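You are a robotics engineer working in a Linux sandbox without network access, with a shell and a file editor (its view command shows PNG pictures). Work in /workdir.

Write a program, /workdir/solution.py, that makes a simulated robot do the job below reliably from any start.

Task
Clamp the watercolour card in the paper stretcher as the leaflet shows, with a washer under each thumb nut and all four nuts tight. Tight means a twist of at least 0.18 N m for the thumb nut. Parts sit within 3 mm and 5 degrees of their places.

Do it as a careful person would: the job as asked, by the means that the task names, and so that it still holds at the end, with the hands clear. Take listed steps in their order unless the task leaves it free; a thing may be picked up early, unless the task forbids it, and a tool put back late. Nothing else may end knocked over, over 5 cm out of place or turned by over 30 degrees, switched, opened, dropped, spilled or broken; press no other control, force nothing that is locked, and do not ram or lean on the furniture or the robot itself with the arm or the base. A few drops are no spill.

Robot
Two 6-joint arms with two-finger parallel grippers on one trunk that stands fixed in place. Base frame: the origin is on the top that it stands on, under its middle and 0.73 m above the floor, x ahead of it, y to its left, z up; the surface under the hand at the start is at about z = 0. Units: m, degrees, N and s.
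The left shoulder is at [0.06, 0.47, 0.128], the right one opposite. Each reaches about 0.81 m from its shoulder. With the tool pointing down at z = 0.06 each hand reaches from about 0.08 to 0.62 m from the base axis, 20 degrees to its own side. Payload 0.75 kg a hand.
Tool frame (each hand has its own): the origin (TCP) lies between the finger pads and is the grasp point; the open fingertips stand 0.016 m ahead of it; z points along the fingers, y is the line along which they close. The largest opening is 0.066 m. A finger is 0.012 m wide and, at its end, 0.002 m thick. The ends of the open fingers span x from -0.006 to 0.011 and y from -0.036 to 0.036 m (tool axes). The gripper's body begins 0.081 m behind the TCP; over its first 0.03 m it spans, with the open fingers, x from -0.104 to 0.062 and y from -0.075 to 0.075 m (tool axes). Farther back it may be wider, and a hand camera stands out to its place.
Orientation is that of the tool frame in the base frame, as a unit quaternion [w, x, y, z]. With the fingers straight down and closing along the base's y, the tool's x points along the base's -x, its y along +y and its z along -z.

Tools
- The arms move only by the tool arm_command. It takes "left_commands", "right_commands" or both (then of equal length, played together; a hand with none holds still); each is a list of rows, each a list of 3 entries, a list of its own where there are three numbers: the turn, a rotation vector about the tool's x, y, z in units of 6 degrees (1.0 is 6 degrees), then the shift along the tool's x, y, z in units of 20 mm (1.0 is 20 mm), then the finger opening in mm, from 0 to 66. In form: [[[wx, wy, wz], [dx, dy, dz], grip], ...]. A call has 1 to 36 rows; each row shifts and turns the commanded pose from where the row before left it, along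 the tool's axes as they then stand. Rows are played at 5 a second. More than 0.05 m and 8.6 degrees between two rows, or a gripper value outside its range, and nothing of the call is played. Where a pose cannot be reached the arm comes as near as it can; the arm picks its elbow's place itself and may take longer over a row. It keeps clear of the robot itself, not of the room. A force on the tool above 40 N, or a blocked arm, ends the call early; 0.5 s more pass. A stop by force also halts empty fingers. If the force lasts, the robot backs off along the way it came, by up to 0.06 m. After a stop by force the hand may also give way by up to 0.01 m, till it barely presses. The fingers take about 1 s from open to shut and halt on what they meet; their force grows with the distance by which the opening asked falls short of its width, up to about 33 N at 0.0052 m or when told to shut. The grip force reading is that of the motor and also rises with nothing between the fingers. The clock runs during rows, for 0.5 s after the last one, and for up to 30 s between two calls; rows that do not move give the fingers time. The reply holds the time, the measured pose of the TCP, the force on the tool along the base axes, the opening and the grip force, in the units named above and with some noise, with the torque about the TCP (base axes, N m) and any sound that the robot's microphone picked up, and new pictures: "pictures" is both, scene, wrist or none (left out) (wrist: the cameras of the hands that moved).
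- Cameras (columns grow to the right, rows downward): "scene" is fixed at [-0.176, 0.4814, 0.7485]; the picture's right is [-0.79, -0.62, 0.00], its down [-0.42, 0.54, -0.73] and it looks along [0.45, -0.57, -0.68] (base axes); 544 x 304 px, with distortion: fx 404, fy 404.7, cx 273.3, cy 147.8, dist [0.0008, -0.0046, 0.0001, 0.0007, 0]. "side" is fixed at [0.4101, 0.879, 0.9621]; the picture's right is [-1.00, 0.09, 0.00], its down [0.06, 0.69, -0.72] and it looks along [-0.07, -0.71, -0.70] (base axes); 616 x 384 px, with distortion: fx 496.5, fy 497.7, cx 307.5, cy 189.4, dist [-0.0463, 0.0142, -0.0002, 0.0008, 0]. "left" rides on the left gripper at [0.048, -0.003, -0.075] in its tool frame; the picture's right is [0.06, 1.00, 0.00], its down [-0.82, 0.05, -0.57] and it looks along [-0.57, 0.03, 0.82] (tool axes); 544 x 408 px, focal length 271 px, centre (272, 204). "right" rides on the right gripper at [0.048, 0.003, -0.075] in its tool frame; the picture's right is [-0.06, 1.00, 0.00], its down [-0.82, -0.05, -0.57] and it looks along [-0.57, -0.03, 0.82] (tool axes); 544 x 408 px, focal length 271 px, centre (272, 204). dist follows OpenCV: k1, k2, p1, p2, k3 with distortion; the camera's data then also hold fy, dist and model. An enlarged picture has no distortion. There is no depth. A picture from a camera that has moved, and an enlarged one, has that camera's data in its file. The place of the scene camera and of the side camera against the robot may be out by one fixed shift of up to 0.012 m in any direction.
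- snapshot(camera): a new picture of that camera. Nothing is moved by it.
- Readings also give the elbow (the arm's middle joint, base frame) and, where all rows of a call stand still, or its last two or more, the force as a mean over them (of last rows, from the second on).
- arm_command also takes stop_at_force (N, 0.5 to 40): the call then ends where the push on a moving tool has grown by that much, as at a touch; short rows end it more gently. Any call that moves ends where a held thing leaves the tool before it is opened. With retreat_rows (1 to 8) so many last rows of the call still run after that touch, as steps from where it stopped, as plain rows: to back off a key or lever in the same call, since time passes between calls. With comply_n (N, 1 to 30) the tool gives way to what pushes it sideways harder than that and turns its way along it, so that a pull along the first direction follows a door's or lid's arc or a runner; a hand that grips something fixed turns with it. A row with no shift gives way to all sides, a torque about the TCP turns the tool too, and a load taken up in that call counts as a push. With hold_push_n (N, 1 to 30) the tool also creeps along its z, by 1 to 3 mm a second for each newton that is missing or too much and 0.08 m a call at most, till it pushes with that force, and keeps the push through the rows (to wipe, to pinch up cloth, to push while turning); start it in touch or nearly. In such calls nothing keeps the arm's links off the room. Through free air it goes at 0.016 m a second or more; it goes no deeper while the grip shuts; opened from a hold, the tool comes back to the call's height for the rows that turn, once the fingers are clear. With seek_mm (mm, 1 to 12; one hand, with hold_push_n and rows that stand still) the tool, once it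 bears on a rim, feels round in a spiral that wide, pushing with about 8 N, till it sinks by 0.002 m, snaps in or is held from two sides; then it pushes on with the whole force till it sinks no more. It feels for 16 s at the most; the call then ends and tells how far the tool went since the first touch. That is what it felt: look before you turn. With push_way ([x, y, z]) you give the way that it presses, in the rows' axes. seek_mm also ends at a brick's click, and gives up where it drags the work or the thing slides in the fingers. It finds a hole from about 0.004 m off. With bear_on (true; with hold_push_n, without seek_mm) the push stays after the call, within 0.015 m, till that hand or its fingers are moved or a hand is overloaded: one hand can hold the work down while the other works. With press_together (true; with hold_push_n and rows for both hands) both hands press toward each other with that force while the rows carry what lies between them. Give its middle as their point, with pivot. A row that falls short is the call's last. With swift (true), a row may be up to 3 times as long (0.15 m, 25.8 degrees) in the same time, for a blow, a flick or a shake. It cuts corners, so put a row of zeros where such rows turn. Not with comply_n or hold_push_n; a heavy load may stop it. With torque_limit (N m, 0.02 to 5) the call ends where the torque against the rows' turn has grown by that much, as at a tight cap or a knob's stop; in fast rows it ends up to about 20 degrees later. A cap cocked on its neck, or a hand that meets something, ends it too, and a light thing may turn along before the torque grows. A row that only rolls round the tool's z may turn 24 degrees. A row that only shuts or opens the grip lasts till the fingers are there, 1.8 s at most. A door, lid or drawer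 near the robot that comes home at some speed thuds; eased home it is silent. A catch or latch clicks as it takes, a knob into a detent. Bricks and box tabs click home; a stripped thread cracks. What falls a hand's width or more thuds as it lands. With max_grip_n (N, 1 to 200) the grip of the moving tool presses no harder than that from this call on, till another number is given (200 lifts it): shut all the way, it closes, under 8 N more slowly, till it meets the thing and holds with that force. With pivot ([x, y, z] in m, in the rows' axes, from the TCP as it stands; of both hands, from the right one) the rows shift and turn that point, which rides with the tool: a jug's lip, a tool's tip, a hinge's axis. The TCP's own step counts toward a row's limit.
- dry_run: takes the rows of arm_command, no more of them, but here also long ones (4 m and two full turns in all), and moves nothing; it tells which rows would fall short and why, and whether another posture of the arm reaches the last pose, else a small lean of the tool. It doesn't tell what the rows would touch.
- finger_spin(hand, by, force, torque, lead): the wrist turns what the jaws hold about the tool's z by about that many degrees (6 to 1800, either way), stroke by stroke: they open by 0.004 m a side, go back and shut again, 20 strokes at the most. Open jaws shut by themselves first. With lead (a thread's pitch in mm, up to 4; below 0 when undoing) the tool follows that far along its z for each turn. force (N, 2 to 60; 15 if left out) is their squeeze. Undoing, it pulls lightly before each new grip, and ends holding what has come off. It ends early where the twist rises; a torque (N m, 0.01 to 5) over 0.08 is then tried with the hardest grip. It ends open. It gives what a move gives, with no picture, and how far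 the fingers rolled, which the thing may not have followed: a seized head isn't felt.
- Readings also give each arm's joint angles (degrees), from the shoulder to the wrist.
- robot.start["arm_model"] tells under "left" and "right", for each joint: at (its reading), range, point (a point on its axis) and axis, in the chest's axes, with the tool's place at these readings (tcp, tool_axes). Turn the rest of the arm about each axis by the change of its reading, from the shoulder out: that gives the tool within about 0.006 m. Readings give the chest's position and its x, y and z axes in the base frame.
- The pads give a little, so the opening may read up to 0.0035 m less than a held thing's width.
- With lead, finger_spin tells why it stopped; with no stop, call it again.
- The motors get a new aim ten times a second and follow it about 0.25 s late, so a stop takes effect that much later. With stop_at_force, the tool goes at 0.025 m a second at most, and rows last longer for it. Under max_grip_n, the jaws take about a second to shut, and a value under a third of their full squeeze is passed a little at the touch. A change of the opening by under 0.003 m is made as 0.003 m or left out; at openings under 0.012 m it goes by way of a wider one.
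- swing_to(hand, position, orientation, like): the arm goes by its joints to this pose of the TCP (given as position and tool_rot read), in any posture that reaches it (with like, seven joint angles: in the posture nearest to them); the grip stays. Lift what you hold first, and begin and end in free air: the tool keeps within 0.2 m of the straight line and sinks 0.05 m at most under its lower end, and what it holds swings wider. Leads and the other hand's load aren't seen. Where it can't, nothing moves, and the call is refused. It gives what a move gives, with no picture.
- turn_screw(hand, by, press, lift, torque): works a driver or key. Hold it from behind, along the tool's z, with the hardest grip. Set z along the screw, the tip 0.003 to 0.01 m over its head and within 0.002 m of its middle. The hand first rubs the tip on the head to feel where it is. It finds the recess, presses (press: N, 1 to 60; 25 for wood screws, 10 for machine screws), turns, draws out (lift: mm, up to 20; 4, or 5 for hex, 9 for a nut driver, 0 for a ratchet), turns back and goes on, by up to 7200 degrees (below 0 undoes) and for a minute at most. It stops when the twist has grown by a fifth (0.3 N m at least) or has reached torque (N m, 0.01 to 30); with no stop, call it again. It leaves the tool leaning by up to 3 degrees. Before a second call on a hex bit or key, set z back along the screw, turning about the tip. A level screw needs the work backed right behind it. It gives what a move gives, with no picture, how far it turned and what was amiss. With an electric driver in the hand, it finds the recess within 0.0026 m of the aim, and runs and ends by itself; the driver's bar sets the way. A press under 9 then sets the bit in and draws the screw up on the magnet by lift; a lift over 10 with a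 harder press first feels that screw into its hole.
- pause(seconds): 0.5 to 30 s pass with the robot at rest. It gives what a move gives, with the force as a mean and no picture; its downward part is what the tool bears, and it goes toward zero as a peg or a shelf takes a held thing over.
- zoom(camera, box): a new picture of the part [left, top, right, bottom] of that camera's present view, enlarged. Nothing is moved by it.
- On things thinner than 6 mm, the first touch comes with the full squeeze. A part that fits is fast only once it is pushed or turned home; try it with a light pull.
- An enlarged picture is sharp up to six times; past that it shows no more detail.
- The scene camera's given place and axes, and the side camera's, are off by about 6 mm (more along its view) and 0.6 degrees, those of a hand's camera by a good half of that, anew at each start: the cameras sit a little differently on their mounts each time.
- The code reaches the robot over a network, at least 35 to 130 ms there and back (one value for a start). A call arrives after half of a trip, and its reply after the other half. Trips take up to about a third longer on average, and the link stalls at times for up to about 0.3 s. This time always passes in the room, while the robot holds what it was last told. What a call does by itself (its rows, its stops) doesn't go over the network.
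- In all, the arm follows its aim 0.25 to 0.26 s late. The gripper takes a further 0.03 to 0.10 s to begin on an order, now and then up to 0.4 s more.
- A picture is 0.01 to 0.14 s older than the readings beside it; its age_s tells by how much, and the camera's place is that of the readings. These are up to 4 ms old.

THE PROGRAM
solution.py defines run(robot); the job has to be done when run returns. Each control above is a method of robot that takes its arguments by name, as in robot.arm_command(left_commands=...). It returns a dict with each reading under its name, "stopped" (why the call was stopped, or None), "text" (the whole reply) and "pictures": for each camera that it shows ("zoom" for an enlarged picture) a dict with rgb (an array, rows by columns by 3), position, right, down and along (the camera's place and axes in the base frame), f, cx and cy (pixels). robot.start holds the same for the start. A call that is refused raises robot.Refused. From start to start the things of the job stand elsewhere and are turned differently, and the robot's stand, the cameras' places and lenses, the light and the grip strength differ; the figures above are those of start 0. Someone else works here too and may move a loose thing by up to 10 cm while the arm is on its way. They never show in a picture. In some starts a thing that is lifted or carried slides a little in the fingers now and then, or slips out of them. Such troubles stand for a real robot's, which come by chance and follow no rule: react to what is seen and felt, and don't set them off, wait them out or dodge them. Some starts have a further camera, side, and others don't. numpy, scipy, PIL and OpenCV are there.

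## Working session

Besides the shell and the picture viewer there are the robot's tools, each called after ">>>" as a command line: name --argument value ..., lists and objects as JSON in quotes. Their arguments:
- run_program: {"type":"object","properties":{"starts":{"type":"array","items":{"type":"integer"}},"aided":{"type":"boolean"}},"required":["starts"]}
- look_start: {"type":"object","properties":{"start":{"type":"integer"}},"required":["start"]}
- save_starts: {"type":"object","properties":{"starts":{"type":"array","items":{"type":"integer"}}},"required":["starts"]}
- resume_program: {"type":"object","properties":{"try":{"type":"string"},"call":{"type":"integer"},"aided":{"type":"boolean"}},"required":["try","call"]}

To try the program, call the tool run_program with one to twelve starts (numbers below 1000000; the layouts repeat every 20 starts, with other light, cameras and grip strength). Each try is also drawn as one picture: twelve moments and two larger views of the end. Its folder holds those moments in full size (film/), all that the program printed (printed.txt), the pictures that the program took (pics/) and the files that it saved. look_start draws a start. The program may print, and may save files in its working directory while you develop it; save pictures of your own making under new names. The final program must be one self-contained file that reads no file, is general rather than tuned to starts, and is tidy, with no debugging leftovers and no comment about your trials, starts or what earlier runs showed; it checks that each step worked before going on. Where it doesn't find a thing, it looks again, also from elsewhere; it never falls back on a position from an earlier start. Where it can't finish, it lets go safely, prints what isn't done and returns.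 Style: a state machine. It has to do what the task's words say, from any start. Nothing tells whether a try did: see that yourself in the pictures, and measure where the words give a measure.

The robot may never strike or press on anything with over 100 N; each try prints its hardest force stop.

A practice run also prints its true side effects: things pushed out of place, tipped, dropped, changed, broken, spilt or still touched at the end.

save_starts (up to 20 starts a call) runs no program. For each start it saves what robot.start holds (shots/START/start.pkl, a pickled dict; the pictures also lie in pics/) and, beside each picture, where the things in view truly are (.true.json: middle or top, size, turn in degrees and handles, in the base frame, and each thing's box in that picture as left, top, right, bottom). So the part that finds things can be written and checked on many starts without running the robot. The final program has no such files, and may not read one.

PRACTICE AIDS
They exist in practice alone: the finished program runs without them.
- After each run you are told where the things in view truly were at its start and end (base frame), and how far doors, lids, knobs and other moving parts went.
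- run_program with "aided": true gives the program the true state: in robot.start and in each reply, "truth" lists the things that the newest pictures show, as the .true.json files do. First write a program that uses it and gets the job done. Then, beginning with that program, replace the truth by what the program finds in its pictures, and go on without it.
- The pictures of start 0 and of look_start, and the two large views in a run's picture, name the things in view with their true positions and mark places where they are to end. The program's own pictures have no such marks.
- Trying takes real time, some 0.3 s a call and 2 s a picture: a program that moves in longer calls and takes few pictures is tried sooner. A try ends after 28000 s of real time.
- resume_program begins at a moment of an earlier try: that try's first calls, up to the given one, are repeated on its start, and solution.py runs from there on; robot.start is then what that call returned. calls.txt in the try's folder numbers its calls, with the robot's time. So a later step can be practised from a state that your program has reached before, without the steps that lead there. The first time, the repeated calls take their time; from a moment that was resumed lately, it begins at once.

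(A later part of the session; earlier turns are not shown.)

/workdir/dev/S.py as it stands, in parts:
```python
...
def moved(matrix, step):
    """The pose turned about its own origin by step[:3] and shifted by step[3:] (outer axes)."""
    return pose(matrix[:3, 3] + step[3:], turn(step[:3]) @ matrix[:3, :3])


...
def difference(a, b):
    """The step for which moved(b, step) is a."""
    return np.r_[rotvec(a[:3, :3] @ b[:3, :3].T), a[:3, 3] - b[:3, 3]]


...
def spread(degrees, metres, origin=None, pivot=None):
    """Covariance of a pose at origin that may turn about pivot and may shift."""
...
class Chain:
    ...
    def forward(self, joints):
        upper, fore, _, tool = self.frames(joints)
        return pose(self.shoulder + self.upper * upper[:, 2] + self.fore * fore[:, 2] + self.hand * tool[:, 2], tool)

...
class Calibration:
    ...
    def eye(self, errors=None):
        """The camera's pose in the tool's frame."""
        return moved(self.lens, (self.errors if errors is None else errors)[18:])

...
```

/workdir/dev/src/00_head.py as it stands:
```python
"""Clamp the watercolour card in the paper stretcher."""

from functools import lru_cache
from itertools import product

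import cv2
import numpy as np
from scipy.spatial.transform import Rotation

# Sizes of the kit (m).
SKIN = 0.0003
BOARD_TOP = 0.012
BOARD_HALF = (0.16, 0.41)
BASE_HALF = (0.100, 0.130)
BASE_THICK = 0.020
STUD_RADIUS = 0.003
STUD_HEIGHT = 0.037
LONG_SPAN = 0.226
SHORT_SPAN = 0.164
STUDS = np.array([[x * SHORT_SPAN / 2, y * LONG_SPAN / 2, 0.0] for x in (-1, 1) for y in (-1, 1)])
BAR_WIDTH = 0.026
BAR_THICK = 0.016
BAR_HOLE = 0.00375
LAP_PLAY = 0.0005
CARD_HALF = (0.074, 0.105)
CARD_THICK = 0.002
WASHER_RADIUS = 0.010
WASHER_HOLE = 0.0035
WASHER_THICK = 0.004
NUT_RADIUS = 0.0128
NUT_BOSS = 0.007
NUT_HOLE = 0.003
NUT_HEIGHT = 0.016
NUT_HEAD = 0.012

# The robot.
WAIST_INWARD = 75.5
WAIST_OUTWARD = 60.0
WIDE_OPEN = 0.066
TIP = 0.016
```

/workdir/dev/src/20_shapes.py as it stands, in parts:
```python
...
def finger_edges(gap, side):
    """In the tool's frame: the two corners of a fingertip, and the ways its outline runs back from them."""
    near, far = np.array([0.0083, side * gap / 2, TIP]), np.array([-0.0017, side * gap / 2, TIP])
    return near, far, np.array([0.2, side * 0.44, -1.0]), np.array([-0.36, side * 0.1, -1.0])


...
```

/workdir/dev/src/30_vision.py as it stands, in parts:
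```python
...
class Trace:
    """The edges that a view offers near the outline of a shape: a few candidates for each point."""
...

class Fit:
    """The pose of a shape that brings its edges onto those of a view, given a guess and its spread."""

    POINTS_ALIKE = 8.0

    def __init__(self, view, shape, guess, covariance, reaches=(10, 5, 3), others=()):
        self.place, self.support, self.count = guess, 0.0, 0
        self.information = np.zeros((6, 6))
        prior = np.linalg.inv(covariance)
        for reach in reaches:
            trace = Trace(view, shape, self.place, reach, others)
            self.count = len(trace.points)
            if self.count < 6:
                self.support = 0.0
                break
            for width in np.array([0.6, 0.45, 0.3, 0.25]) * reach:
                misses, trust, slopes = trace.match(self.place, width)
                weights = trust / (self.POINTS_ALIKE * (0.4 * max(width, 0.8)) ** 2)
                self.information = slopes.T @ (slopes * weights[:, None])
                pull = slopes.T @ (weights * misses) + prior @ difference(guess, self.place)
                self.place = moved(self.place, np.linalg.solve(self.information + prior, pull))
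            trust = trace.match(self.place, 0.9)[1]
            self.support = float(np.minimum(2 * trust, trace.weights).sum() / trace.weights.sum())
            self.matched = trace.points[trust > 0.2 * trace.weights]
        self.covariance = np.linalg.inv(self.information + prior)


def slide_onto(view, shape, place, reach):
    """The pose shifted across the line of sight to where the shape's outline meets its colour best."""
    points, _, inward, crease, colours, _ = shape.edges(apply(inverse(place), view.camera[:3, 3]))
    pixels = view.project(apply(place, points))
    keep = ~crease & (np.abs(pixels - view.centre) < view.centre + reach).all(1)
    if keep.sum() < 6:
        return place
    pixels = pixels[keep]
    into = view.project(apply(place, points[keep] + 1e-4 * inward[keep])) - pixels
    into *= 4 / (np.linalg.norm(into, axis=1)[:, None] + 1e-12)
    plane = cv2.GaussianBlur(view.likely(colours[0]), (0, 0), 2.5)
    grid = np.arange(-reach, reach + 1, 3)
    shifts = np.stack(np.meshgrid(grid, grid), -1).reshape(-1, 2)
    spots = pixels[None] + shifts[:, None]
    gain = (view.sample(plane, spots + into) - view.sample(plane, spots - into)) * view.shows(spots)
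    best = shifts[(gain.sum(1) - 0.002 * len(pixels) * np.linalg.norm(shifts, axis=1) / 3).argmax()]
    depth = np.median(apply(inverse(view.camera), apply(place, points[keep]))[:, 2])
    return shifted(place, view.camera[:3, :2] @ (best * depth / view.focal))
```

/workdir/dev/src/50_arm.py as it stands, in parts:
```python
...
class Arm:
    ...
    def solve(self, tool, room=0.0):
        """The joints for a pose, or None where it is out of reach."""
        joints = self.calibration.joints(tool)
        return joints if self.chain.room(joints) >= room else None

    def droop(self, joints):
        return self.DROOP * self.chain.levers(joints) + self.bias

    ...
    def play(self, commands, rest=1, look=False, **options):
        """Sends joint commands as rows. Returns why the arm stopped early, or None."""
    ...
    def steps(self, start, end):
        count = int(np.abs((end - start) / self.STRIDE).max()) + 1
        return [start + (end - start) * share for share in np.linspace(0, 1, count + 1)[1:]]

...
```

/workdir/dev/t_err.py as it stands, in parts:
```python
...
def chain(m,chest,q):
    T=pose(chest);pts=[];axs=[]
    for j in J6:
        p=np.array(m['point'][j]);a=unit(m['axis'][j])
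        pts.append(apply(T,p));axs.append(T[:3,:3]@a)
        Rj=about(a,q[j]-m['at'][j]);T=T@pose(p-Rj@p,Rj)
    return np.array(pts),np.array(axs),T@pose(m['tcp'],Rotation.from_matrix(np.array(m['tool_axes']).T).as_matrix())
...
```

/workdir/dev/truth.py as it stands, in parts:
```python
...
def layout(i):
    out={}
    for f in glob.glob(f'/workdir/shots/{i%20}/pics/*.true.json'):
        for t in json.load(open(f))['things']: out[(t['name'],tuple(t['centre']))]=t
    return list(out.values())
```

```bash
cd /workdir; cat dev/src/40_kinematics.py dev/src/50_arm.py
```

```text
# ---------------------------------------------------------------- kinematics and calibration

class Chain:
    """Closed-form kinematics of a waist, two links and a spherical wrist, without any errors."""

    def __init__(self, model, chest):
        points = np.array(model["point"], float)
        self.shoulder = points[1] + chest
        self.upper = np.linalg.norm(points[3] - points[1])
        self.fore = np.linalg.norm(points[5] - points[3])
        self.hand = np.linalg.norm(model["tcp"] - points[5])
        self.side = np.sign(self.shoulder[1])
        waist = sorted([-self.side * WAIST_INWARD, self.side * WAIST_OUTWARD])
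        self.limits = np.radians([waist, (-60, 79), (10, 150), (-130, 130), (14, 124), (-172, 172)])

    def frames(self, joints):
        """The axes of the upper arm, the forearm, the wrist and the tool."""
        upper = turn(joints[0] * UP) @ turn(joints[1] * LEFT)
        fore = upper @ turn(joints[2] * LEFT)
        wrist = fore @ turn(joints[3] * UP) @ turn(joints[4] * LEFT)
        return upper, fore, wrist, wrist @ turn(joints[5] * UP)

    def forward(self, joints):
        upper, fore, _, tool = self.frames(joints)
        return pose(self.shoulder + self.upper * upper[:, 2] + self.fore * fore[:, 2] + self.hand * tool[:, 2], tool)

    def solve(self, tool):
        """The joints for a pose with the elbow up; past the arm's reach they are those of a straight arm."""
        wrist = tool[:3, 3] - self.hand * tool[:3, 2] - self.shoulder
        waist = np.arctan2(wrist[1], wrist[0])
        bend = np.arccos(min(1, (wrist @ wrist - self.upper ** 2 - self.fore ** 2) / (2 * self.upper * self.fore)))
        lift = (np.arctan2(np.hypot(wrist[0], wrist[1]), wrist[2])
                - np.arctan2(self.fore * np.sin(bend), self.upper + self.fore * np.cos(bend)))
        rest = (turn(waist * UP) @ turn((lift + bend) * LEFT)).T @ tool[:3, :3]
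        return np.array([waist, lift, bend, np.arctan2(rest[1, 2], rest[0, 2]),
                         np.arccos(np.clip(rest[2, 2], -1, 1)), np.arctan2(rest[2, 1], -rest[2, 0])])

    def room(self, joints):
        """How many degrees the joints stay from their nearest limit."""
        return np.degrees(np.minimum(joints - self.limits[:, 0], self.limits[:, 1] - joints).min())

    def levers(self, joints):
        """The lever of the hand's weight about each joint."""
        upper, fore, wrist, _ = self.frames(joints)
        hand = 0.5 * self.hand * np.array([-wrist[1, 2], wrist[0, 2], 0])
        elbow = hand @ upper[:, 1] + self.fore * np.sin(joints[1] + joints[2])
        return np.array([0, elbow + self.upper * np.sin(joints[1]), elbow, hand @ fore[:, 2], hand @ wrist[:, 1], 0])


class Calibration:
    """Where hand and camera truly are, learned from sightings of the stretcher's base and of the fingers.

    The unknowns are the joints' offsets, their sag, the arm's mounting and the camera's mounting.
    """

    SIGMA = np.r_[np.radians([1.5, 1, 1, 3, 2, 3]), np.radians([0.01, 0.3, 0.3, 2, 2, 0.01]),
                  np.radians([0.4, 0.4, 3]), 0.02, 0.02, 0.004, np.radians([0.5] * 3), [0.004] * 3]

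    def __init__(self, chain, lens):
        self.chain, self.lens = chain, lens
        self.errors = np.zeros(len(self.SIGMA))
        self.covariance = np.diag(self.SIGMA ** 2)
        self.sightings = []

    def mounting(self, errors):
        return moved(pose(self.chain.shoulder), errors[12:18]) @ pose(-self.chain.shoulder)

    def eye(self, errors=None):
        """The camera's pose in the tool's frame."""
        return moved(self.lens, (self.errors if errors is None else errors)[18:])

    def tool(self, joints, errors=None):
        errors = self.errors if errors is None else errors
        bent = joints + errors[:6] + errors[6:12] * self.chain.levers(joints)
        return self.mounting(errors) @ self.chain.forward(bent)

    def joints(self, tool):
        bent = self.chain.solve(inverse(self.mounting(self.errors)) @ tool) - self.errors[:6]
        return bent - self.errors[6:12] * self.chain.levers(bent)

    def expected(self, joints, place, errors):
        """A thing's pose before the camera; with no joints, its place is given in the tool's frame."""
        holder = np.eye(4) if joints is None else self.tool(joints, errors)
        return inverse(holder @ self.eye(errors)) @ place

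    def slopes(self, joints, place):
        here = self.expected(joints, place, self.errors)
        return np.array([difference(self.expected(joints, place, self.errors + step), here) / 1e-6
                         for step in 1e-6 * np.eye(len(self.errors))]).T

    def doubt(self, joints, place):
        """The covariance with which a thing in a known place shows, in that place's outer axes."""
        back = np.kron(np.eye(2), place[:3, :3] @ self.expected(joints, place, self.errors)[:3, :3].T)
        slopes = back @ self.slopes(joints, place)
        return slopes @ self.covariance @ slopes.T

    def learn(self, joints, place, camera, fit):
        """Takes in the fit of a thing whose place is known, made with the given pose of the camera."""
        into = np.kron(np.eye(2), camera[:3, :3].T)
        noise = into @ np.linalg.inv(fit.information + np.eye(6)) @ into.T + spread(0.05, 0.0002)
        self.sightings.append((joints, place, inverse(camera) @ fit.place, np.linalg.inv(noise)))
        slopes = [self.slopes(joints, place) for joints, place, _, _ in self.sightings]
        for damping in (1e6, 30, 12):
            normal, pull = np.diag(self.SIGMA ** -2), -self.errors / self.SIGMA ** 2
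            for slope, (joints, place, seen, weight) in zip(slopes, self.sightings):
                miss = difference(seen, self.expected(joints, place, self.errors))
                weighted = slope.T @ weight / (1 + miss @ weight @ miss / damping)
                normal, pull = normal + weighted @ slope, pull + weighted @ miss
            self.covariance = np.linalg.inv(normal)
            self.errors = self.errors + self.covariance @ pull


# ---------------------------------------------------------------- an arm

class Trouble(Exception):
    """A step did not go as planned."""


class Arm:
    """One arm with its fingers and its camera. All poses here are true ones, after calibration.

    The joints are soft and have friction, so each is commanded ahead of where it should stand:
    by its droop under gravity, and by half its dead band in the way it is going.
    """

    BAND = np.radians([0.3, 0.55, 0.35, 0.15, 0.17, 0.28])
    DROOP = np.radians([0, -2.4, -1.7, 0, 0, 0])
    STRIDE = np.radians([3.5, 3.5, 4, 6, 6, 7])

    def __init__(self, robot, name):
        self.robot, self.name = robot, name
        start = robot.start
        picture = start["pictures"][name]
        self.chain = Chain(start["arm_model"][name], start["chest position"])
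        self.calibration = Calibration(self.chain, inverse(self.reading(start)) @ picture_pose(picture))
        self.gains = white_gains(picture["rgb"])
        self.opening = WIDE_OPEN
        self.command = None
        self.bias, self.way = np.zeros(6), np.zeros(6)
        self.note(start)

    def reading(self, reply):
        w, x, y, z = reply[self.name + "_tool_rot"]
        return pose(reply[self.name + "_position"], Rotation.from_quat([x, y, z, w]).as_matrix())

    def note(self, reply):
        """Takes in a reply; the camera's pose is finer than the other readings."""
        self.reply = reply
        self.picture = (reply.get("pictures") or {}).get(self.name)
        read = self.reading(reply)
        if self.picture is not None:
            read = picture_pose(self.picture) @ inverse(self.calibration.lens)
        self.joints = self.chain.solve(read)
        self.gap = reply[self.name + "_finger_gap"]
        self.force = np.array(reply[self.name + "_force"], float)
        self.torque = np.array(reply[self.name + "_ft_torque"], float)

    @property
    def tool(self):
        return self.calibration.tool(self.joints)

    def solve(self, tool, room=0.0):
        """The joints for a pose, or None where it is out of reach."""
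        joints = self.calibration.joints(tool)
        return joints if self.chain.room(joints) >= room else None

    def droop(self, joints):
        return self.DROOP * self.chain.levers(joints) + self.bias

    def anchor(self):
        """Gives the arm an absolute command where it stands, so that rows can count from it."""
        self.command, self.way = self.joints + self.droop(self.joints), np.zeros(6)
        aim = self.chain.forward(self.command)
        x, y, z, w = Rotation.from_matrix(aim[:3, :3]).as_quat().tolist()
        self.note(self.robot.swing_to(hand=self.name, position=aim[:3, 3].tolist(), orientation=[w, x, y, z],
                                      like=list(self.reply[self.name + "_joint angles"])))

    def row(self, start, end):
        step = inverse(start) @ end
        return [(np.degrees(rotvec(step[:3, :3])) / 6).tolist(), (step[:3, 3] / 0.02).tolist(), 1000 * self.opening]

    def play(self, commands, rest=1, look=False, **options):
        """Sends joint commands as rows. Returns why the arm stopped early, or None."""
        aims = [self.chain.forward(self.command)]
        for command in commands:
            aims += between(aims[-1], self.chain.forward(command), 0.045, 8.3)
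        aims += aims[-1:] * rest
        rows = [self.row(*pair) for pair in zip(aims, aims[1:])]
        for first in range(0, len(rows), 36):
            pictures = {"pictures": "wrist"} if look and first + 36 >= len(rows) else {}
            self.note(self.robot.arm_command(**{self.name + "_commands": rows[first:first + 36]},
                                             **pictures, **options))
            cause = self.reply["stopped"] or ("out of reach" if "out of reach" in self.reply["text"] else None)
            if cause:
                self.command, self.way = self.joints + self.droop(self.joints), np.zeros(6)
                return cause
        self.command = commands[-1] if len(commands) else self.command
        return None

    def follow(self, path, free=True, **options):
        """Takes the joints along a path; in free air, the miss at its end corrects the droop."""
        commands, last, turned = [], self.joints, self.joints.copy()
        for joints in path:
            way = np.where(np.abs(joints - last) > 1e-4, np.sign(joints - last), self.way)
            turned = np.where(way != self.way, last, turned)
            self.way, last = way, joints
            commands.append(joints + self.droop(joints) + self.BAND * way)
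        cause = self.play(commands, **options)
        if free and not cause:
            slack = self.command - self.joints - self.droop(self.joints)
            carried = (self.joints - turned) * self.way > np.radians(0.06)
            stuck = np.abs(last - self.joints) > np.radians(0.03)
            self.bias += np.where(carried | stuck, slack - self.BAND * self.way, 0)
        return cause

    def steps(self, start, end):
        count = int(np.abs((end - start) / self.STRIDE).max()) + 1
        return [start + (end - start) * share for share in np.linspace(0, 1, count + 1)[1:]]

    def glide(self, target, stride=0.015, **options):
        """Moves the tool along a straight line."""
        path = [self.solve(tool, -1.0) for tool in between(self.tool, target, stride, 5)]
        if any(joints is None for joints in path):
            raise Trouble(f"the {self.name} arm cannot reach that far")
        return self.follow(path, **options)

    def view(self, picture=None):
        """The newest picture, with the camera's true pose and the fingers masked out."""
        if picture is None:
            if self.picture is None:
                self.play([], look=True)
            picture = self.picture
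        tool = self.tool
        view = View(picture, self.gains, tool @ self.calibration.eye())
        for side in (-1, 1):
            near, far, back, inner = finger_edges(self.gap - 0.002, side)
            near, outward = near + (0.001, 0, 0.0007), side * 0.3 * LEFT
            corners = [near, near + side * 0.002 * LEFT, near + 0.028 * back, near + 0.028 * back + outward,
                       far + 0.075 * inner + outward, far + 0.075 * inner, far]
            cv2.fillPoly(view.blind, [view.project(apply(tool, corners)).astype(np.int32)], 1)
        return view

    def aimed(self, axes, point, row, distance):
        """The tool's pose with these axes whose camera has the point on a row of its picture."""
        eye = self.calibration.eye()
        ray = eye[:3, :3] @ unit([0, row, 1])
        return pose(point - axes @ (eye[:3, 3] + distance * ray), axes)
```

```bash
cd /workdir; cat dev/src/55_room.py dev/src/60_finding.py dev/src/70_cell.py; cat dev/x_cal.py dev/dbg.py dev/build.py dev/rd.py dev/viz.py dev/truth.py dev/mont.py
```

```text
# ---------------------------------------------------------------- what stands in the way

def solid(place, half, radius=0.0):
    """A box whose upright edges are rounded off by a radius, which adds to its size."""
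    return inverse(place), np.array(half, float), radius


def clearance(solids, points, pads=0.0):
    """The least distance from the points to the solids; below zero where they overlap."""
    back, half, radius = (np.array(part) for part in zip(*solids))
    local = np.abs(points @ back[:, :3, :3].transpose(0, 2, 1) + back[:, None, :3, 3]) - half[:, None]
    flat = np.hypot(*np.maximum(local[..., :2], 0).T).T + np.minimum(local[..., :2].max(2), 0) - radius[:, None]
    outside = np.hypot(np.maximum(flat, 0), np.maximum(local[..., 2], 0))
    return (outside + np.minimum(np.maximum(flat, local[..., 2]), 0) - pads).min()


def surroundings(base):
    """Table, board and base, and the zones past the board's edges that the hands keep out of."""
    floor = base @ pose(-(BASE_THICK + BOARD_TOP) * UP)
    solids = [solid(floor @ pose(-0.1 * UP), (2, 2, 0.1)),
              solid(floor, (*BOARD_HALF, BOARD_TOP)),
              solid(base @ pose(-0.5 * BASE_THICK * UP), (*BASE_HALF, BASE_THICK / 2)),
              solid(floor @ pose((BOARD_HALF[0] + 0.02, 0, 0), about(LEFT, 35)) @ pose(0.1 * AHEAD), (0.1, 2, 0.4)),
              solid(floor @ pose(-(BOARD_HALF[1] + 0.27) * LEFT), (2, 0.1, 1)),
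              solid(floor @ pose((BOARD_HALF[1] + 0.35) * LEFT), (BOARD_HALF[0], 0.3, 0.095))]
    solids += [solid(base @ pose(stud), (0, 0, STUD_HEIGHT), STUD_RADIUS) for stud in STUDS]
    return solids


# ---------------------------------------------------------------- finding things

class Plan:
    """The work top from above at some height, pieced together from views."""

    CELL = 0.003

    def __init__(self, views, height):
        self.views = views
        axes = np.arange(0.0, 0.7, self.CELL), np.arange(-0.75, 0.6, self.CELL)
        self.points = np.stack([*np.meshgrid(*axes, indexing="ij"), np.full((len(axes[0]), len(axes[1])), height)], -1)
        self.pixels = [view.project(self.points) for view in views]
        self.seen = [view.shows(pixels) * (1 - view.sample(view.likely("black"), pixels))
                     for view, pixels in zip(views, self.pixels)]

    def share(self, colour):
        """How much of each cell has this colour, over the views that show it."""
        votes = sum(view.sample(view.likely(colour), pixels) * seen
                    for view, pixels, seen in zip(self.views, self.pixels, self.seen))
        return (votes / (sum(self.seen) + 0.05)).astype(np.float32)

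    def stencil(self, half, yaw):
        reach = int(np.hypot(*half) / self.CELL) + 1
        cells = self.CELL * np.stack(np.mgrid[-reach:reach + 1, -reach:reach + 1], -1)
        inside = ramp((half - np.abs(cells @ about(UP, yaw)[:2, :2])).min(-1), -self.CELL / 2, self.CELL / 2)
        return inside.astype(np.float32)

    def cover(self, share, half, yaw):
        """For each cell, the share summed over a turned rectangle about it."""
        return cv2.filter2D(share, -1, self.stencil(np.array(half), yaw), borderType=cv2.BORDER_CONSTANT)

    def best(self, rate, yaws):
        """The highest rating of any cell at any yaw, and the pose for it."""
        found = []
        for yaw in yaws:
            rating = rate(yaw)
            cell = np.unravel_index(rating.argmax(), rating.shape)
            found.append((rating[cell], pose(self.points[cell], about(UP, yaw))))
        return max(found, key=lambda item: item[0])


def find_base(views):
    """A wooden rectangle with the board's colour round it, or None."""
    plan = Plan(views, BOARD_TOP + BASE_THICK)
    wood, board = plan.share("wood"), plan.share("board")
    outer = np.add(BASE_HALF, 0.03)
    rating, place = plan.best(lambda yaw: plan.cover(2 * wood - 2 * board, BASE_HALF, yaw)
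                              + plan.cover(board - wood, outer, yaw), range(-90, 90, 3))
    return place if rating * plan.CELL ** 2 > 0.4 * 4 * np.prod(BASE_HALF) else None


# ---------------------------------------------------------------- both arms at the work top

def leaning(yaw, pitch=0.0, roll=0.0):
    """Axes of a tool that points down, turned by yaw, then tipped toward its camera and to its side."""
    return about(UP, yaw) @ DOWNWARD @ about(LEFT, pitch) @ about(AHEAD, roll)


class Cell:
    """The two arms and what is known about the things before them."""

    def __init__(self, robot):
        self.robot = robot
        self.left, self.right = self.arms = Arm(robot, "left"), Arm(robot, "right")
        self.base = None
        self.base_shape = base_shape()
        self.fixed = []

    def solids(self, without=None):
        return self.fixed

    def room_for(self, arm, tool, gap=None, without=None):
        points, pads = hand_cloud(arm.opening if gap is None else gap)
        return clearance(self.solids(without), apply(tool, points), pads)

    def travel(self, arm, goal, **options):
        """Takes an arm to the given joints, over whatever lies between."""
        def room(joints):
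            return self.room_for(arm, arm.calibration.tool(joints))

        wanted = min(0.025, room(arm.joints) - 0.001, room(goal) - 0.001)
        for degrees in (0, 4, 8, 13, 20, 30):
            lift = np.radians([0, -degrees, 0, 0, degrees, 0])
            stops = [np.clip(joints + lift, *arm.chain.limits.T) for joints in (arm.joints, goal)] if degrees else []
            stops = [arm.joints, *stops, goal]
            path = [joints for pair in zip(stops, stops[1:]) for joints in arm.steps(*pair)]
            if all(room(joints) >= wanted for joints in path):
                return arm.follow(path, **options)
        raise Trouble(f"there is no free way for the {arm.name} arm")

    def park(self, arm):
        place = np.r_[arm.chain.shoulder[:2] + (0.24, 0), 0.24]
        goal = arm.chain.solve(pose(place, leaning(0)))
        if np.abs(goal - arm.joints).max() > 0.1:
            self.travel(arm, goal, rest=0)

    def sight_base(self, arm):
        """Finds the base in the hand's picture and learns from it."""
        view = arm.view()
        doubt = arm.calibration.doubt(arm.joints, self.base) + spread(0.3, 0.001)
        guess, reaches = self.base, (5, 3, 3)
        if np.trace(doubt[3:, 3:]) > 0.004 ** 2:
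            guess, reaches = slide_onto(view, self.base_shape, self.base, 54), (16, 10, 5, 3, 3)
        fit = Fit(view, self.base_shape, guess, 4 * doubt, reaches)
        good = fit.support > 0.7 and fit.count > 60
        if good:
            arm.calibration.learn(arm.joints, self.base, view.camera, fit)
        return view, fit, good

    def sight_fingers(self, arm):
        view = View(arm.picture, arm.gains, arm.calibration.eye())
        fit = Fit(view, fingers_shape(arm.gap), np.eye(4), spread(1, 0.004), (16, 8, 4, 3))
        good = fit.support > 0.6
        if good:
            arm.calibration.learn(None, np.eye(4), view.camera, fit)
        return view, fit, good

    def calibration_postures(self, arm, count):
        """Postures that look at the base and differ as much as they can."""
        postures = []
        for yaw, pitch, roll, distance in product(range(0, 360, 20), (-25, -5, 15), (-20, 0, 20), (0.23, 0.29)):
            tool = arm.aimed(leaning(yaw, pitch, roll), self.base[:3, 3], -0.3, distance)
            joints = arm.solve(tool, 5)
            if joints is not None and self.room_for(arm, tool) > 0.045:
                postures.append(joints)
        scaled = np.array(postures) * (3, 2, 2, 1.5, 1.5, 0.7)
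        chosen = [np.linalg.norm(scaled - scaled.mean(0), axis=1).argmin()]
        while len(chosen) < count:
            chosen.append(np.linalg.norm(scaled[:, None] - scaled[chosen], axis=2).min(1).argmax())
        return [postures[chosen[0]]] + sorted((postures[index] for index in chosen[1:]), key=lambda joints: joints[5])


import sys; sys.path.insert(0,'/workdir/dev')
from dbg import *
from viz import canvas,draw,label
from mont import mont
def calibrate(robot,n=9,ims=None):
    cell=Cell(robot);st=robot.start
    fixed=[View(st['pictures'][c],white_gains(st['pictures'][c]['rgb'])) for c in('scene','side') if c in st['pictures']]
    cell.base=find_base(fixed+[a.view() for a in cell.arms]);cell.fixed=surroundings(cell.base)
    say('base',cell.base[:3,3]*1000,heading(cell.base[:3,0]))
    for a in cell.arms:
        a.anchor();cell.park(a)
    for a in cell.arms:
        for k,j in enumerate(cell.calibration_postures(a,n)):
            c=cell.travel(a,j,look=True,rest=2)
            v,f,g=cell.sight_base(a)
            say(a.name,k,c,np.degrees(j).round(),'sup %.2f %d'%(f.support,f.count),mm(difference(f.place,cell.base)),'miss',np.degrees(a.joints-j),'bias',np.degrees(a.bias))
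            if ims is not None: im=canvas(v);im[v.blind>0]//=2;im[v.blind>0,2]+=60;draw(im,v,cell.base_shape,f.place);ims.append(im)
            if k in (0,n-1):
                v,f,g=cell.sight_fingers(a);say('  fingers %.2f'%f.support,mm(difference(f.place,np.eye(4))))
        say('errors',np.degrees(a.calibration.errors[:12]),mm(a.calibration.errors[12:18]),mm(a.calibration.errors[18:]))
        cell.park(a)
    return cell
"""dev helpers used inside experiments"""
import pickle,sys,time,numpy as np,cv2
np.set_printoptions(precision=2,suppress=True,linewidth=220)
class Log:
    """logs calls without the rgb arrays (they are in pics/)"""
    def __init__(s,robot,name='log.pkl'):
        s.r=robot;s.start=robot.start;s.Refused=robot.Refused;s.n=0
        s.f=open(name,'wb');pickle.dump(('start',{},dict(robot.start)),s.f);s.f.flush()
    def __getattr__(s,name):
        fn=getattr(s.r,name)
        def call(**k):
            out=fn(**k);s.n+=1
            o=dict(out)
            if o.get('pictures'): o['pictures']={c:{a:b for a,b in p.items() if a!='rgb'} for c,p in o['pictures'].items()}
            pickle.dump((name,k,o),s.f);s.f.flush()
            return out
        return call
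_f=None
def say(*a):
    global _f
    if _f is None:_f=open('out.txt','w')
    print(*a,file=_f,flush=True)
def mm(d): return np.r_[np.degrees(d[:3]),1000*d[3:]]
def extra(o): return [l for l in o['text'].split('\n') if not l.startswith(('left_','right_','chest','time_s')) and 'joints allow' not in l]
"""build.py [extra.py ...]: dev/src/*.py (+ extras) -> dev/S.py and solution.py"""
import glob,sys
src=''.join(open(f).read() for f in sorted(glob.glob('/workdir/dev/src/*.py')))
src=src.rstrip('\n')+'\n'
open('/workdir/dev/S.py','w').write(src)
if '--lib' not in sys.argv:
    open('/workdir/solution.py','w').write(src+''.join('\n\n'+open(f).read() for f in sys.argv[1:]))
import pickle,os
def load(run):
    import glob
    d=glob.glob(f'/workdir/runs/{run}*')[0]
    out=[]
    with open(d+'/log.pkl','rb') as f:
        while True:
            try: out.append(pickle.load(f))
            except (EOFError,pickle.UnpicklingError): break
    return out
def extra(o):
    return [l for l in o['text'].split('\n') if not (l.startswith(('left_','right_','chest','time_s')))]
import cv2,numpy as np,S
def canvas(view,scale=1,gamma=1.0):
    im=np.clip(view.image[...,::-1],0,255)
    im=(255*(im/255)**gamma).astype(np.uint8)
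    if scale!=1: im=cv2.resize(im,None,fx=scale,fy=scale,interpolation=cv2.INTER_CUBIC)
    return np.ascontiguousarray(im)
def draw(im,view,shape,T,col=(0,255,255),scale=1,r=0):
    pts=shape.edges(S.apply(S.inverse(T),view.camera[:3,3]))[0]
    dots(im,view,S.apply(T,pts),col,scale,r)
def dots(im,view,P,col=(0,255,255),scale=1,r=0):
    for u in view.project(np.atleast_2d(P)):
        if np.abs(u).max()<3000:
            u=(u+0.5)*scale-0.5
            cv2.circle(im,(int(round(u[0])),int(round(u[1]))),r,col,-1)
def label(im,t,y=14):
    cv2.putText(im,t,(3,y),0,0.45,(0,0,0),3);cv2.putText(im,t,(3,y),0,0.45,(255,255,255),1)
import json,glob
def layout(i):
    out={}
    for f in glob.glob(f'/workdir/shots/{i%20}/pics/*.true.json'):
        for t in json.load(open(f))['things']: out[(t['name'],tuple(t['centre']))]=t
    return list(out.values())
import sys,cv2,numpy as np
def mont(ims,cols,out,w=None):
    ims=[cv2.imread(i) if isinstance(i,str) else i for i in ims]
    if w: ims=[cv2.resize(i,(w,int(i.shape[0]*w/i.shape[1])),interpolation=cv2.INTER_AREA if w<i.shape[1] else cv2.INTER_CUBIC) for i in ims]
    H=max(i.shape[0] for i in ims);W=max(i.shape[1] for i in ims)
    rows=(len(ims)+cols-1)//cols
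    M=np.zeros((rows*H,cols*W,3),np.uint8)
    for k,i in enumerate(ims):
        M[k//cols*H:k//cols*H+i.shape[0],k%cols*W:k%cols*W+i.shape[1]]=i
    cv2.imwrite(out,M)
if __name__=='__main__':
    mont(sys.argv[4:],int(sys.argv[2]),sys.argv[1],int(sys.argv[3]) or None)
```

View /workdir/start0/pics/000_scene.png

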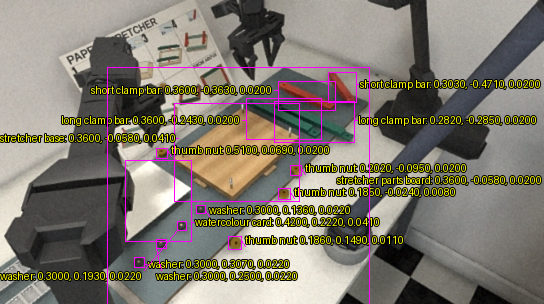

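View /workdir/start0/pics/000_side.png

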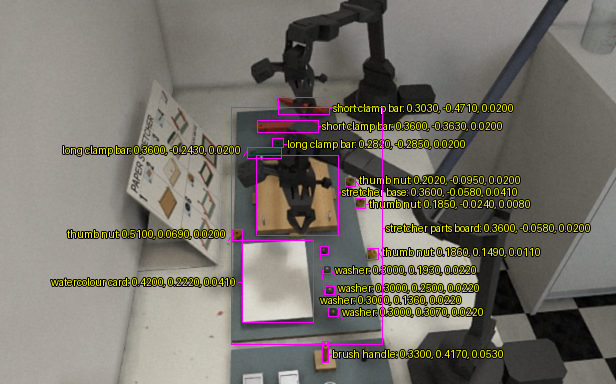

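```bash
cd /workdir; ls runs/003_start0/pics runs/004_start0/pics | head -80; python3 -c "
import sys; sys.path.insert(0,'dev')
from truth import layout
for t in layout(0): print(t)
"; cat dev/x3.py
```

```text
runs/003_start0/pics:
000_left.json
000_left.png
000_right.json
000_right.png
000_scene.json
000_scene.png
000_side.json
000_side.png
050_right.json
050_right.png
052_right.json
052_right.png
053_right.json
053_right.png
055_right.json
055_right.png
056_right.json
056_right.png
058_right.json
058_right.png
059_right.json
059_right.png
062_left.json
062_left.png
062_scene.json
062_scene.png
063_left.json
063_left.png
063_scene.json
063_scene.png
064_left.json
064_left.png
064_scene.json
064_scene.png
065_left.json
065_left.png
065_scene.json
065_scene.png

runs/004_start0/pics:
000_left.json
000_left.png
000_right.json
000_right.png
000_scene.json
000_scene.png
000_side.json
000_side.png
002_right.json
002_right.png
004_zoom.json
004_zoom.png
006_right.json
006_right.png
007_zoom.json
007_zoom.png
008_zoom.json
008_zoom.png
011_right.json
011_right.png
012_zoom.json
012_zoom.png
013_right.json
013_right.png
014_zoom.json
014_zoom.png
015_right.json
015_right.png
017_zoom.json
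017_zoom.png
019_right.json
019_right.png
021_zoom.json
021_zoom.png
023_right.json
023_right.png
024_zoom.json
024_zoom.png
027_right.json
{'name': 'watercolour card', 'centre': [0.42, 0.222, 0.041], 'size': [0.21, 0.148, 0.002], 'yaw': -90.0, 'tilt': 0, 'foot_top_z': [0.04, 0.042], 'box': [139, 44, 387, 193]}
{'name': 'long clamp bar', 'centre': [0.36, -0.243, 0.02], 'size': [0.252, 0.026, 0.016], 'yaw': 0.0, 'tilt': 0, 'foot_top_z': [0.012, 0.028]}
{'name': 'short clamp bar', 'centre': [0.36, -0.363, 0.02], 'size': [0.19, 0.026, 0.016], 'yaw': 0.0, 'tilt': 0, 'foot_top_z': [0.012, 0.028]}
{'name': 'long clamp bar', 'centre': [0.282, -0.285, 0.02], 'size': [0.252, 0.026, 0.016], 'yaw': -179.0, 'tilt': 0, 'foot_top_z': [0.012, 0.028]}
{'name': 'short clamp bar', 'centre': [0.303, -0.471, 0.02], 'size': [0.19, 0.026, 0.016], 'yaw': 139.0, 'tilt': 12, 'foot_top_z': [-0.004, 0.043]}
{'name': 'washer', 'centre': [0.3, 0.307, 0.022], 'size': [0.02, 0.02, 0.004], 'yaw': -90.0, 'tilt': 0, 'foot_top_z': [0.02, 0.024]}
{'name': 'washer', 'centre': [0.3, 0.25, 0.022], 'size': [0.02, 0.02, 0.004], 'yaw': -90.0, 'tilt': 0, 'foot_top_z': [0.02, 0.024]}
{'name': 'washer', 'centre': [0.3, 0.193, 0.022], 'size': [0.02, 0.02, 0.004], 'yaw': -90.0, 'tilt': 0, 'foot_top_z': [0.02, 0.024]}
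{'name': 'washer', 'centre': [0.3, 0.136, 0.022], 'size': [0.02, 0.02, 0.004], 'yaw': -90.0, 'tilt': 0, 'foot_top_z': [0.02, 0.024]}
{'name': 'thumb nut', 'centre': [0.185, -0.024, 0.008], 'size': [0.026, 0.026, 0.016], 'yaw': -5.0, 'tilt': 0, 'foot_top_z': [0.0, 0.016]}
{'name': 'thumb nut', 'centre': [0.186, 0.149, 0.011], 'size': [0.026, 0.026, 0.016], 'yaw': -155.0, 'tilt': 47, 'foot_top_z': [-0.007, 0.029]}
{'name': 'thumb nut', 'centre': [0.202, -0.095, 0.02], 'size': [0.026, 0.026, 0.016], 'yaw': 50.0, 'tilt': 0, 'foot_top_z': [0.012, 0.028]}
{'name': 'thumb nut', 'centre': [0.51, 0.069, 0.02], 'size': [0.026, 0.026, 0.016], 'yaw': 65.0, 'tilt': 0, 'foot_top_z': [0.012, 0.028]}
{'name': 'stretcher base', 'centre': [0.36, -0.058, 0.041], 'size': [0.26, 0.2, 0.057], 'yaw': -90.0, 'tilt': 0, 'foot_top_z': [0.012, 0.069], 'box': [0, 0, 129, 164]}
{'name': 'stretcher parts board', 'centre': [0.36, -0.058, 0.02], 'size': [0.82, 0.32, 0.04], 'yaw': -90.0, 'tilt': 0, 'foot_top_z': [0.0, 0.04], 'box': [0, 0, 412, 196]}
{'name': 'brush handle', 'centre': [0.33, 0.417, 0.053], 'size': [0.012, 0.012, 0.081], 'yaw': -90.0, 'tilt': 0, 'foot_top_z': [0.012, 0.093], 'box': [473, 26, 544, 51]}
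import sys; sys.path.insert(0,'/workdir/dev')
from dbg import *
def run(robot):
    robot=Log(robot);a=Arm(robot,'right');a.anchor()
    rng=np.random.default_rng(int(1e4*robot.start['left_position'][0]));res={};stat=[]
    def J(q):
        T=a.chain.forward(q);return np.array([difference(a.chain.forward(q+1e-6*e),T)/1e-6 for e in np.eye(6)]).T
    Wt=np.array([.1,.1,.1,1,1,1])
    def eff(dq):
        M=J(a.joints)*Wt[:,None];return np.linalg.solve(M.T@M+0.02**2*np.eye(6),M.T@M@dq)
    def go(path,gain,band,dither):
        cmds=[];last=a.joints
        for q in path:
            a.way=np.where(np.abs(q-last)>np.radians(0.04),np.sign(q-last),a.way);last=q
            cmds.append(q+a.droop(q)+band*a.BAND*a.way)
        if dither:
            c=last+a.droop(last);w=np.where(a.way==0,1,a.way)
            cmds+=[c+k*a.BAND*w for k in dither]+[c]
        a.play(cmds,look=True,rest=1)
        a.bias=a.bias+gain*eff(last-a.joints)
    V={'g1':(1,1,()),'g.5':(.5,1,()),'g1b.6':(1,.6,()),'g.6b.7':(.6,.7,()),'dith':(.8,1,(1.8,-1.6,-1.6,1.3,1.3,-1.0,-1.0,0.6))}
    for t in range(7):
        for name,(gain,band,dith) in V.items():
            while True:
                T=pose([rng.uniform(0.27,0.45),rng.uniform(-0.2,0.06),0.11],leaning(rng.uniform(-100,100)));g=a.solve(T,3)
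                if g is not None: break
            a.bias=np.zeros(6);H=a.solve(shifted(T,0.015*UP))
            if H is None: H=g
            a.follow(a.steps(a.joints,H),free=False,look=True,rest=1);stat.append((a.joints,a.command,a.way.copy()))
            E=[mm(difference(a.tool,a.chain.forward(H)))];a.bias=a.bias+gain*eff(H-a.joints)
            for k in range(5):
                go([a.joints+eff(g-a.joints)] if k else [g],gain,band,dith);E.append(mm(difference(a.tool,T)))
            T2=shifted(T,-0.005*UP);go([a.solve(T2,-5)],gain,band,());E.append(mm(difference(a.tool,T2)))
            res.setdefault(name,[]).append(E)
    pickle.dump((res,stat),open('res.pkl','wb'))
```

```bash
cd /workdir; ls runs/004_start0/pics/*zoom.png | wc -l; python3 dev/mont.py dev/m.png 4 420 $(ls runs/004_start0/pics/*zoom.png | head -16)
```

```text
13
```

View /workdir/dev/m.png

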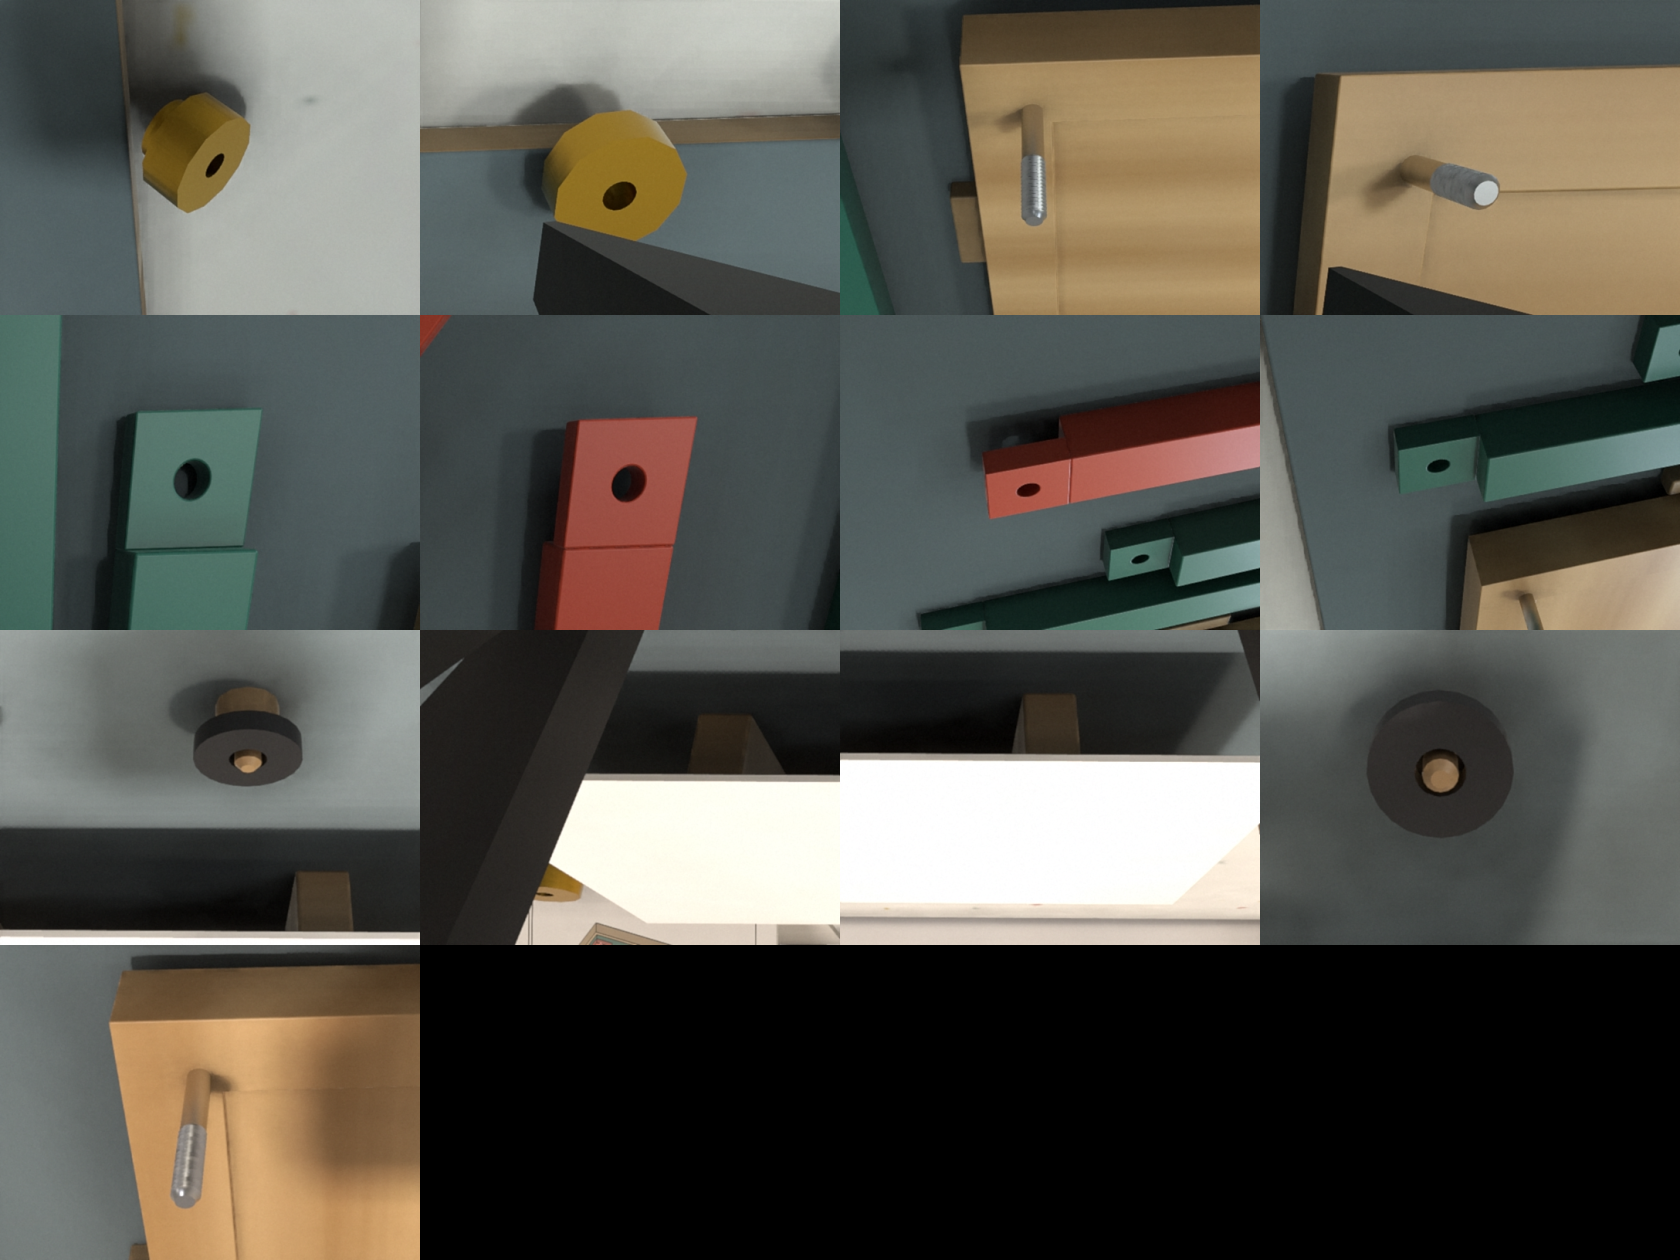

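```bash
cd /workdir; python3 - <<'EOF'
import re
def sub(path, old, new):
    s=open(path).read()
    assert s.count(old)==1,(path,old,s.count(old))
    open(path,'w').write(s.replace(old,new))
sub('dev/src/00_head.py','TIP = 0.016\n','TIP = 0.016\nTIP_SEEN = 0.0172\n')
sub('dev/src/20_shapes.py','near, far = np.array([0.0083, side * gap / 2, TIP]), np.array([-0.0017, side * gap / 2, TIP])','near, far = np.array([0.0083, side * gap / 2, TIP_SEEN]), np.array([-0.0017, side * gap / 2, TIP_SEEN])')
s=open('dev/src/30_vision.py').read()
i=s.index('class Fit:');j=s.index('def slide_onto')
s=s[:i]+'''class Fit:
    """The pose of a shape that brings its edges onto those of some views, given a guess and its spread."""

    POINTS_ALIKE = 8.0

    def __init__(self, views, shape, guess, covariance, reaches=(10, 5, 3), others=()):
        self.place, self.support, self.count = guess, 0.0, 0
        self.information = np.zeros((6, 6))
        prior = np.linalg.inv(covariance)
        for reach in reaches:
            traces = [Trace(view, shape, self.place, reach, others) for view in views]
            traces = [trace for trace in traces if len(trace.points)]
            self.count = sum(len(trace.points) for trace in traces)
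            if self.count < 6:
                self.support = 0.0
                break
            for width in np.array([0.6, 0.45, 0.3, 0.25]) * reach:
                misses, trust, slopes = self.match(traces, width)
                weights = trust / (self.POINTS_ALIKE * (0.4 * max(width, 0.8)) ** 2)
                self.information = slopes.T @ (slopes * weights[:, None])
                pull = slopes.T @ (weights * misses) + prior @ difference(guess, self.place)
                self.place = moved(self.place, np.linalg.solve(self.information + prior, pull))
            weights = np.concatenate([trace.weights for trace in traces])
            self.support = float(np.minimum(2 * self.match(traces, 0.9)[1], weights).sum() / weights.sum())
        self.covariance = np.linalg.inv(self.information + prior)

    def match(self, traces, width):
        return [np.concatenate(part) for part in zip(*(trace.match(self.place, width) for trace in traces))]


'''+s[j:]
open('dev/src/30_vision.py','w').write(s)

s=open('dev/src/50_arm.py').read()
i=s.index('    def follow(');j=s.index('    def steps(')
s=s[:i]+'''    def telling(self, change):
        """The part of a change of the joints that moves the tool; a nearly straight elbow hardly does."""
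        here = self.chain.forward(self.joints)
        slopes = np.array([difference(self.chain.forward(self.joints + step), here) / 1e-6
                           for step in 1e-6 * np.eye(6)]) * (0.1, 0.1, 0.1, 1, 1, 1)
        normal = slopes @ slopes.T
        return np.linalg.solve(normal + 0.02 ** 2 * np.eye(6), normal @ change)

    def follow(self, path, free=True, **options):
        """Takes the joints along a path; in free air, the miss at its end corrects the droop."""
        commands, last = [], self.joints
        for joints in path:
            self.way = np.where(np.abs(joints - last) > np.radians(0.04), np.sign(joints - last), self.way)
            last = joints
            commands.append(joints + self.droop(joints) + self.BAND * self.way)
        cause = self.play(commands, **options)
        if free and not cause:
            self.bias += 0.5 * self.telling(last - self.joints)
        return cause

'''+s[j:]
s=s.replace('BAND = np.radians([0.3, 0.55, 0.35, 0.15, 0.17, 0.28])','BAND = np.radians([0.27, 0.6, 0.42, 0.1, 0.17, 0.3])')
s=s.replace('DROOP = np.radians([0, -2.4, -1.7, 0, 0, 0])','DROOP = np.radians([0, -2.4, -2.1, 0, 0, 0])')
open('dev/src/50_arm.py','w').write(s)
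EOF
python3 dev/build.py --lib; cat dev/t_base.py
```

```text
import sys,pickle,time; sys.path.insert(0,'/workdir/dev')
from S import *; from rd import *; from viz import *; from mont import mont
np.set_printoptions(precision=1,suppress=True,linewidth=200)
base=base_shape();T0=pose([0.36,-0.058,0.032])
for run in ('005_start0','005_start3','005_start6'):
    L=load(run);ims=[];res=[]
    G={h:white_gains(L[0][2]['pictures'][h]['rgb']) for h in('left','right')}
    for i,(n,k,o) in enumerate(L):
        if run.endswith('0'):
            for l in extra(o):
                if 'reach' in l: print(l[:5],l[55:170],o[l.split()[0]+'_joint angles'])
        if i==0: continue
        for h,p in o.get('pictures',{}).items():
            v=View(p,G[h])
            cv2.fillPoly(v.blind,[np.array([[0,195],[190,148],[192,185],[105,408],[0,408]]),np.array([[544,195],[350,138],[347,175],[430,408],[544,408]])],1)
            T=slide_onto(v,base,T0,45)
            f=Fit(v,base,T,spread(5,0.012,T[:3,3],v.camera[:3,3]),(16,10,5,3,3))
            cam=T0@inverse(f.place)@v.camera
            res.append(dict(i=i,h=h,cam=cam,read=v.camera,info=f.information,place=f.place,sup=f.support,cnt=f.count,q=o[h+'_joint angles'],F=o[h+'_force'],pos=o[h+'_position'],rot=o[h+'_tool_rot'],short='out of reach' in o['text']))
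            if len(res)%10==3:
                im=canvas(v);draw(im,v,base,T0,(255,0,0));draw(im,v,base,f.place);dots(im,v,apply(f.place,np.r_[STUDS,STUDS+STUD_HEIGHT*UP]),(0,0,255),r=1);label(im,f'{i} {h} {f.support:.2f} {f.count}');ims.append(im)
    pickle.dump(res,open(f'/workdir/dev/{run}.pkl','wb'))
    print(run,np.array([r['sup'] for r in res]).round(2).tolist()[::4])
    if run.endswith('0'): mont(ims[:12],3,'/workdir/dev/m.png')
```

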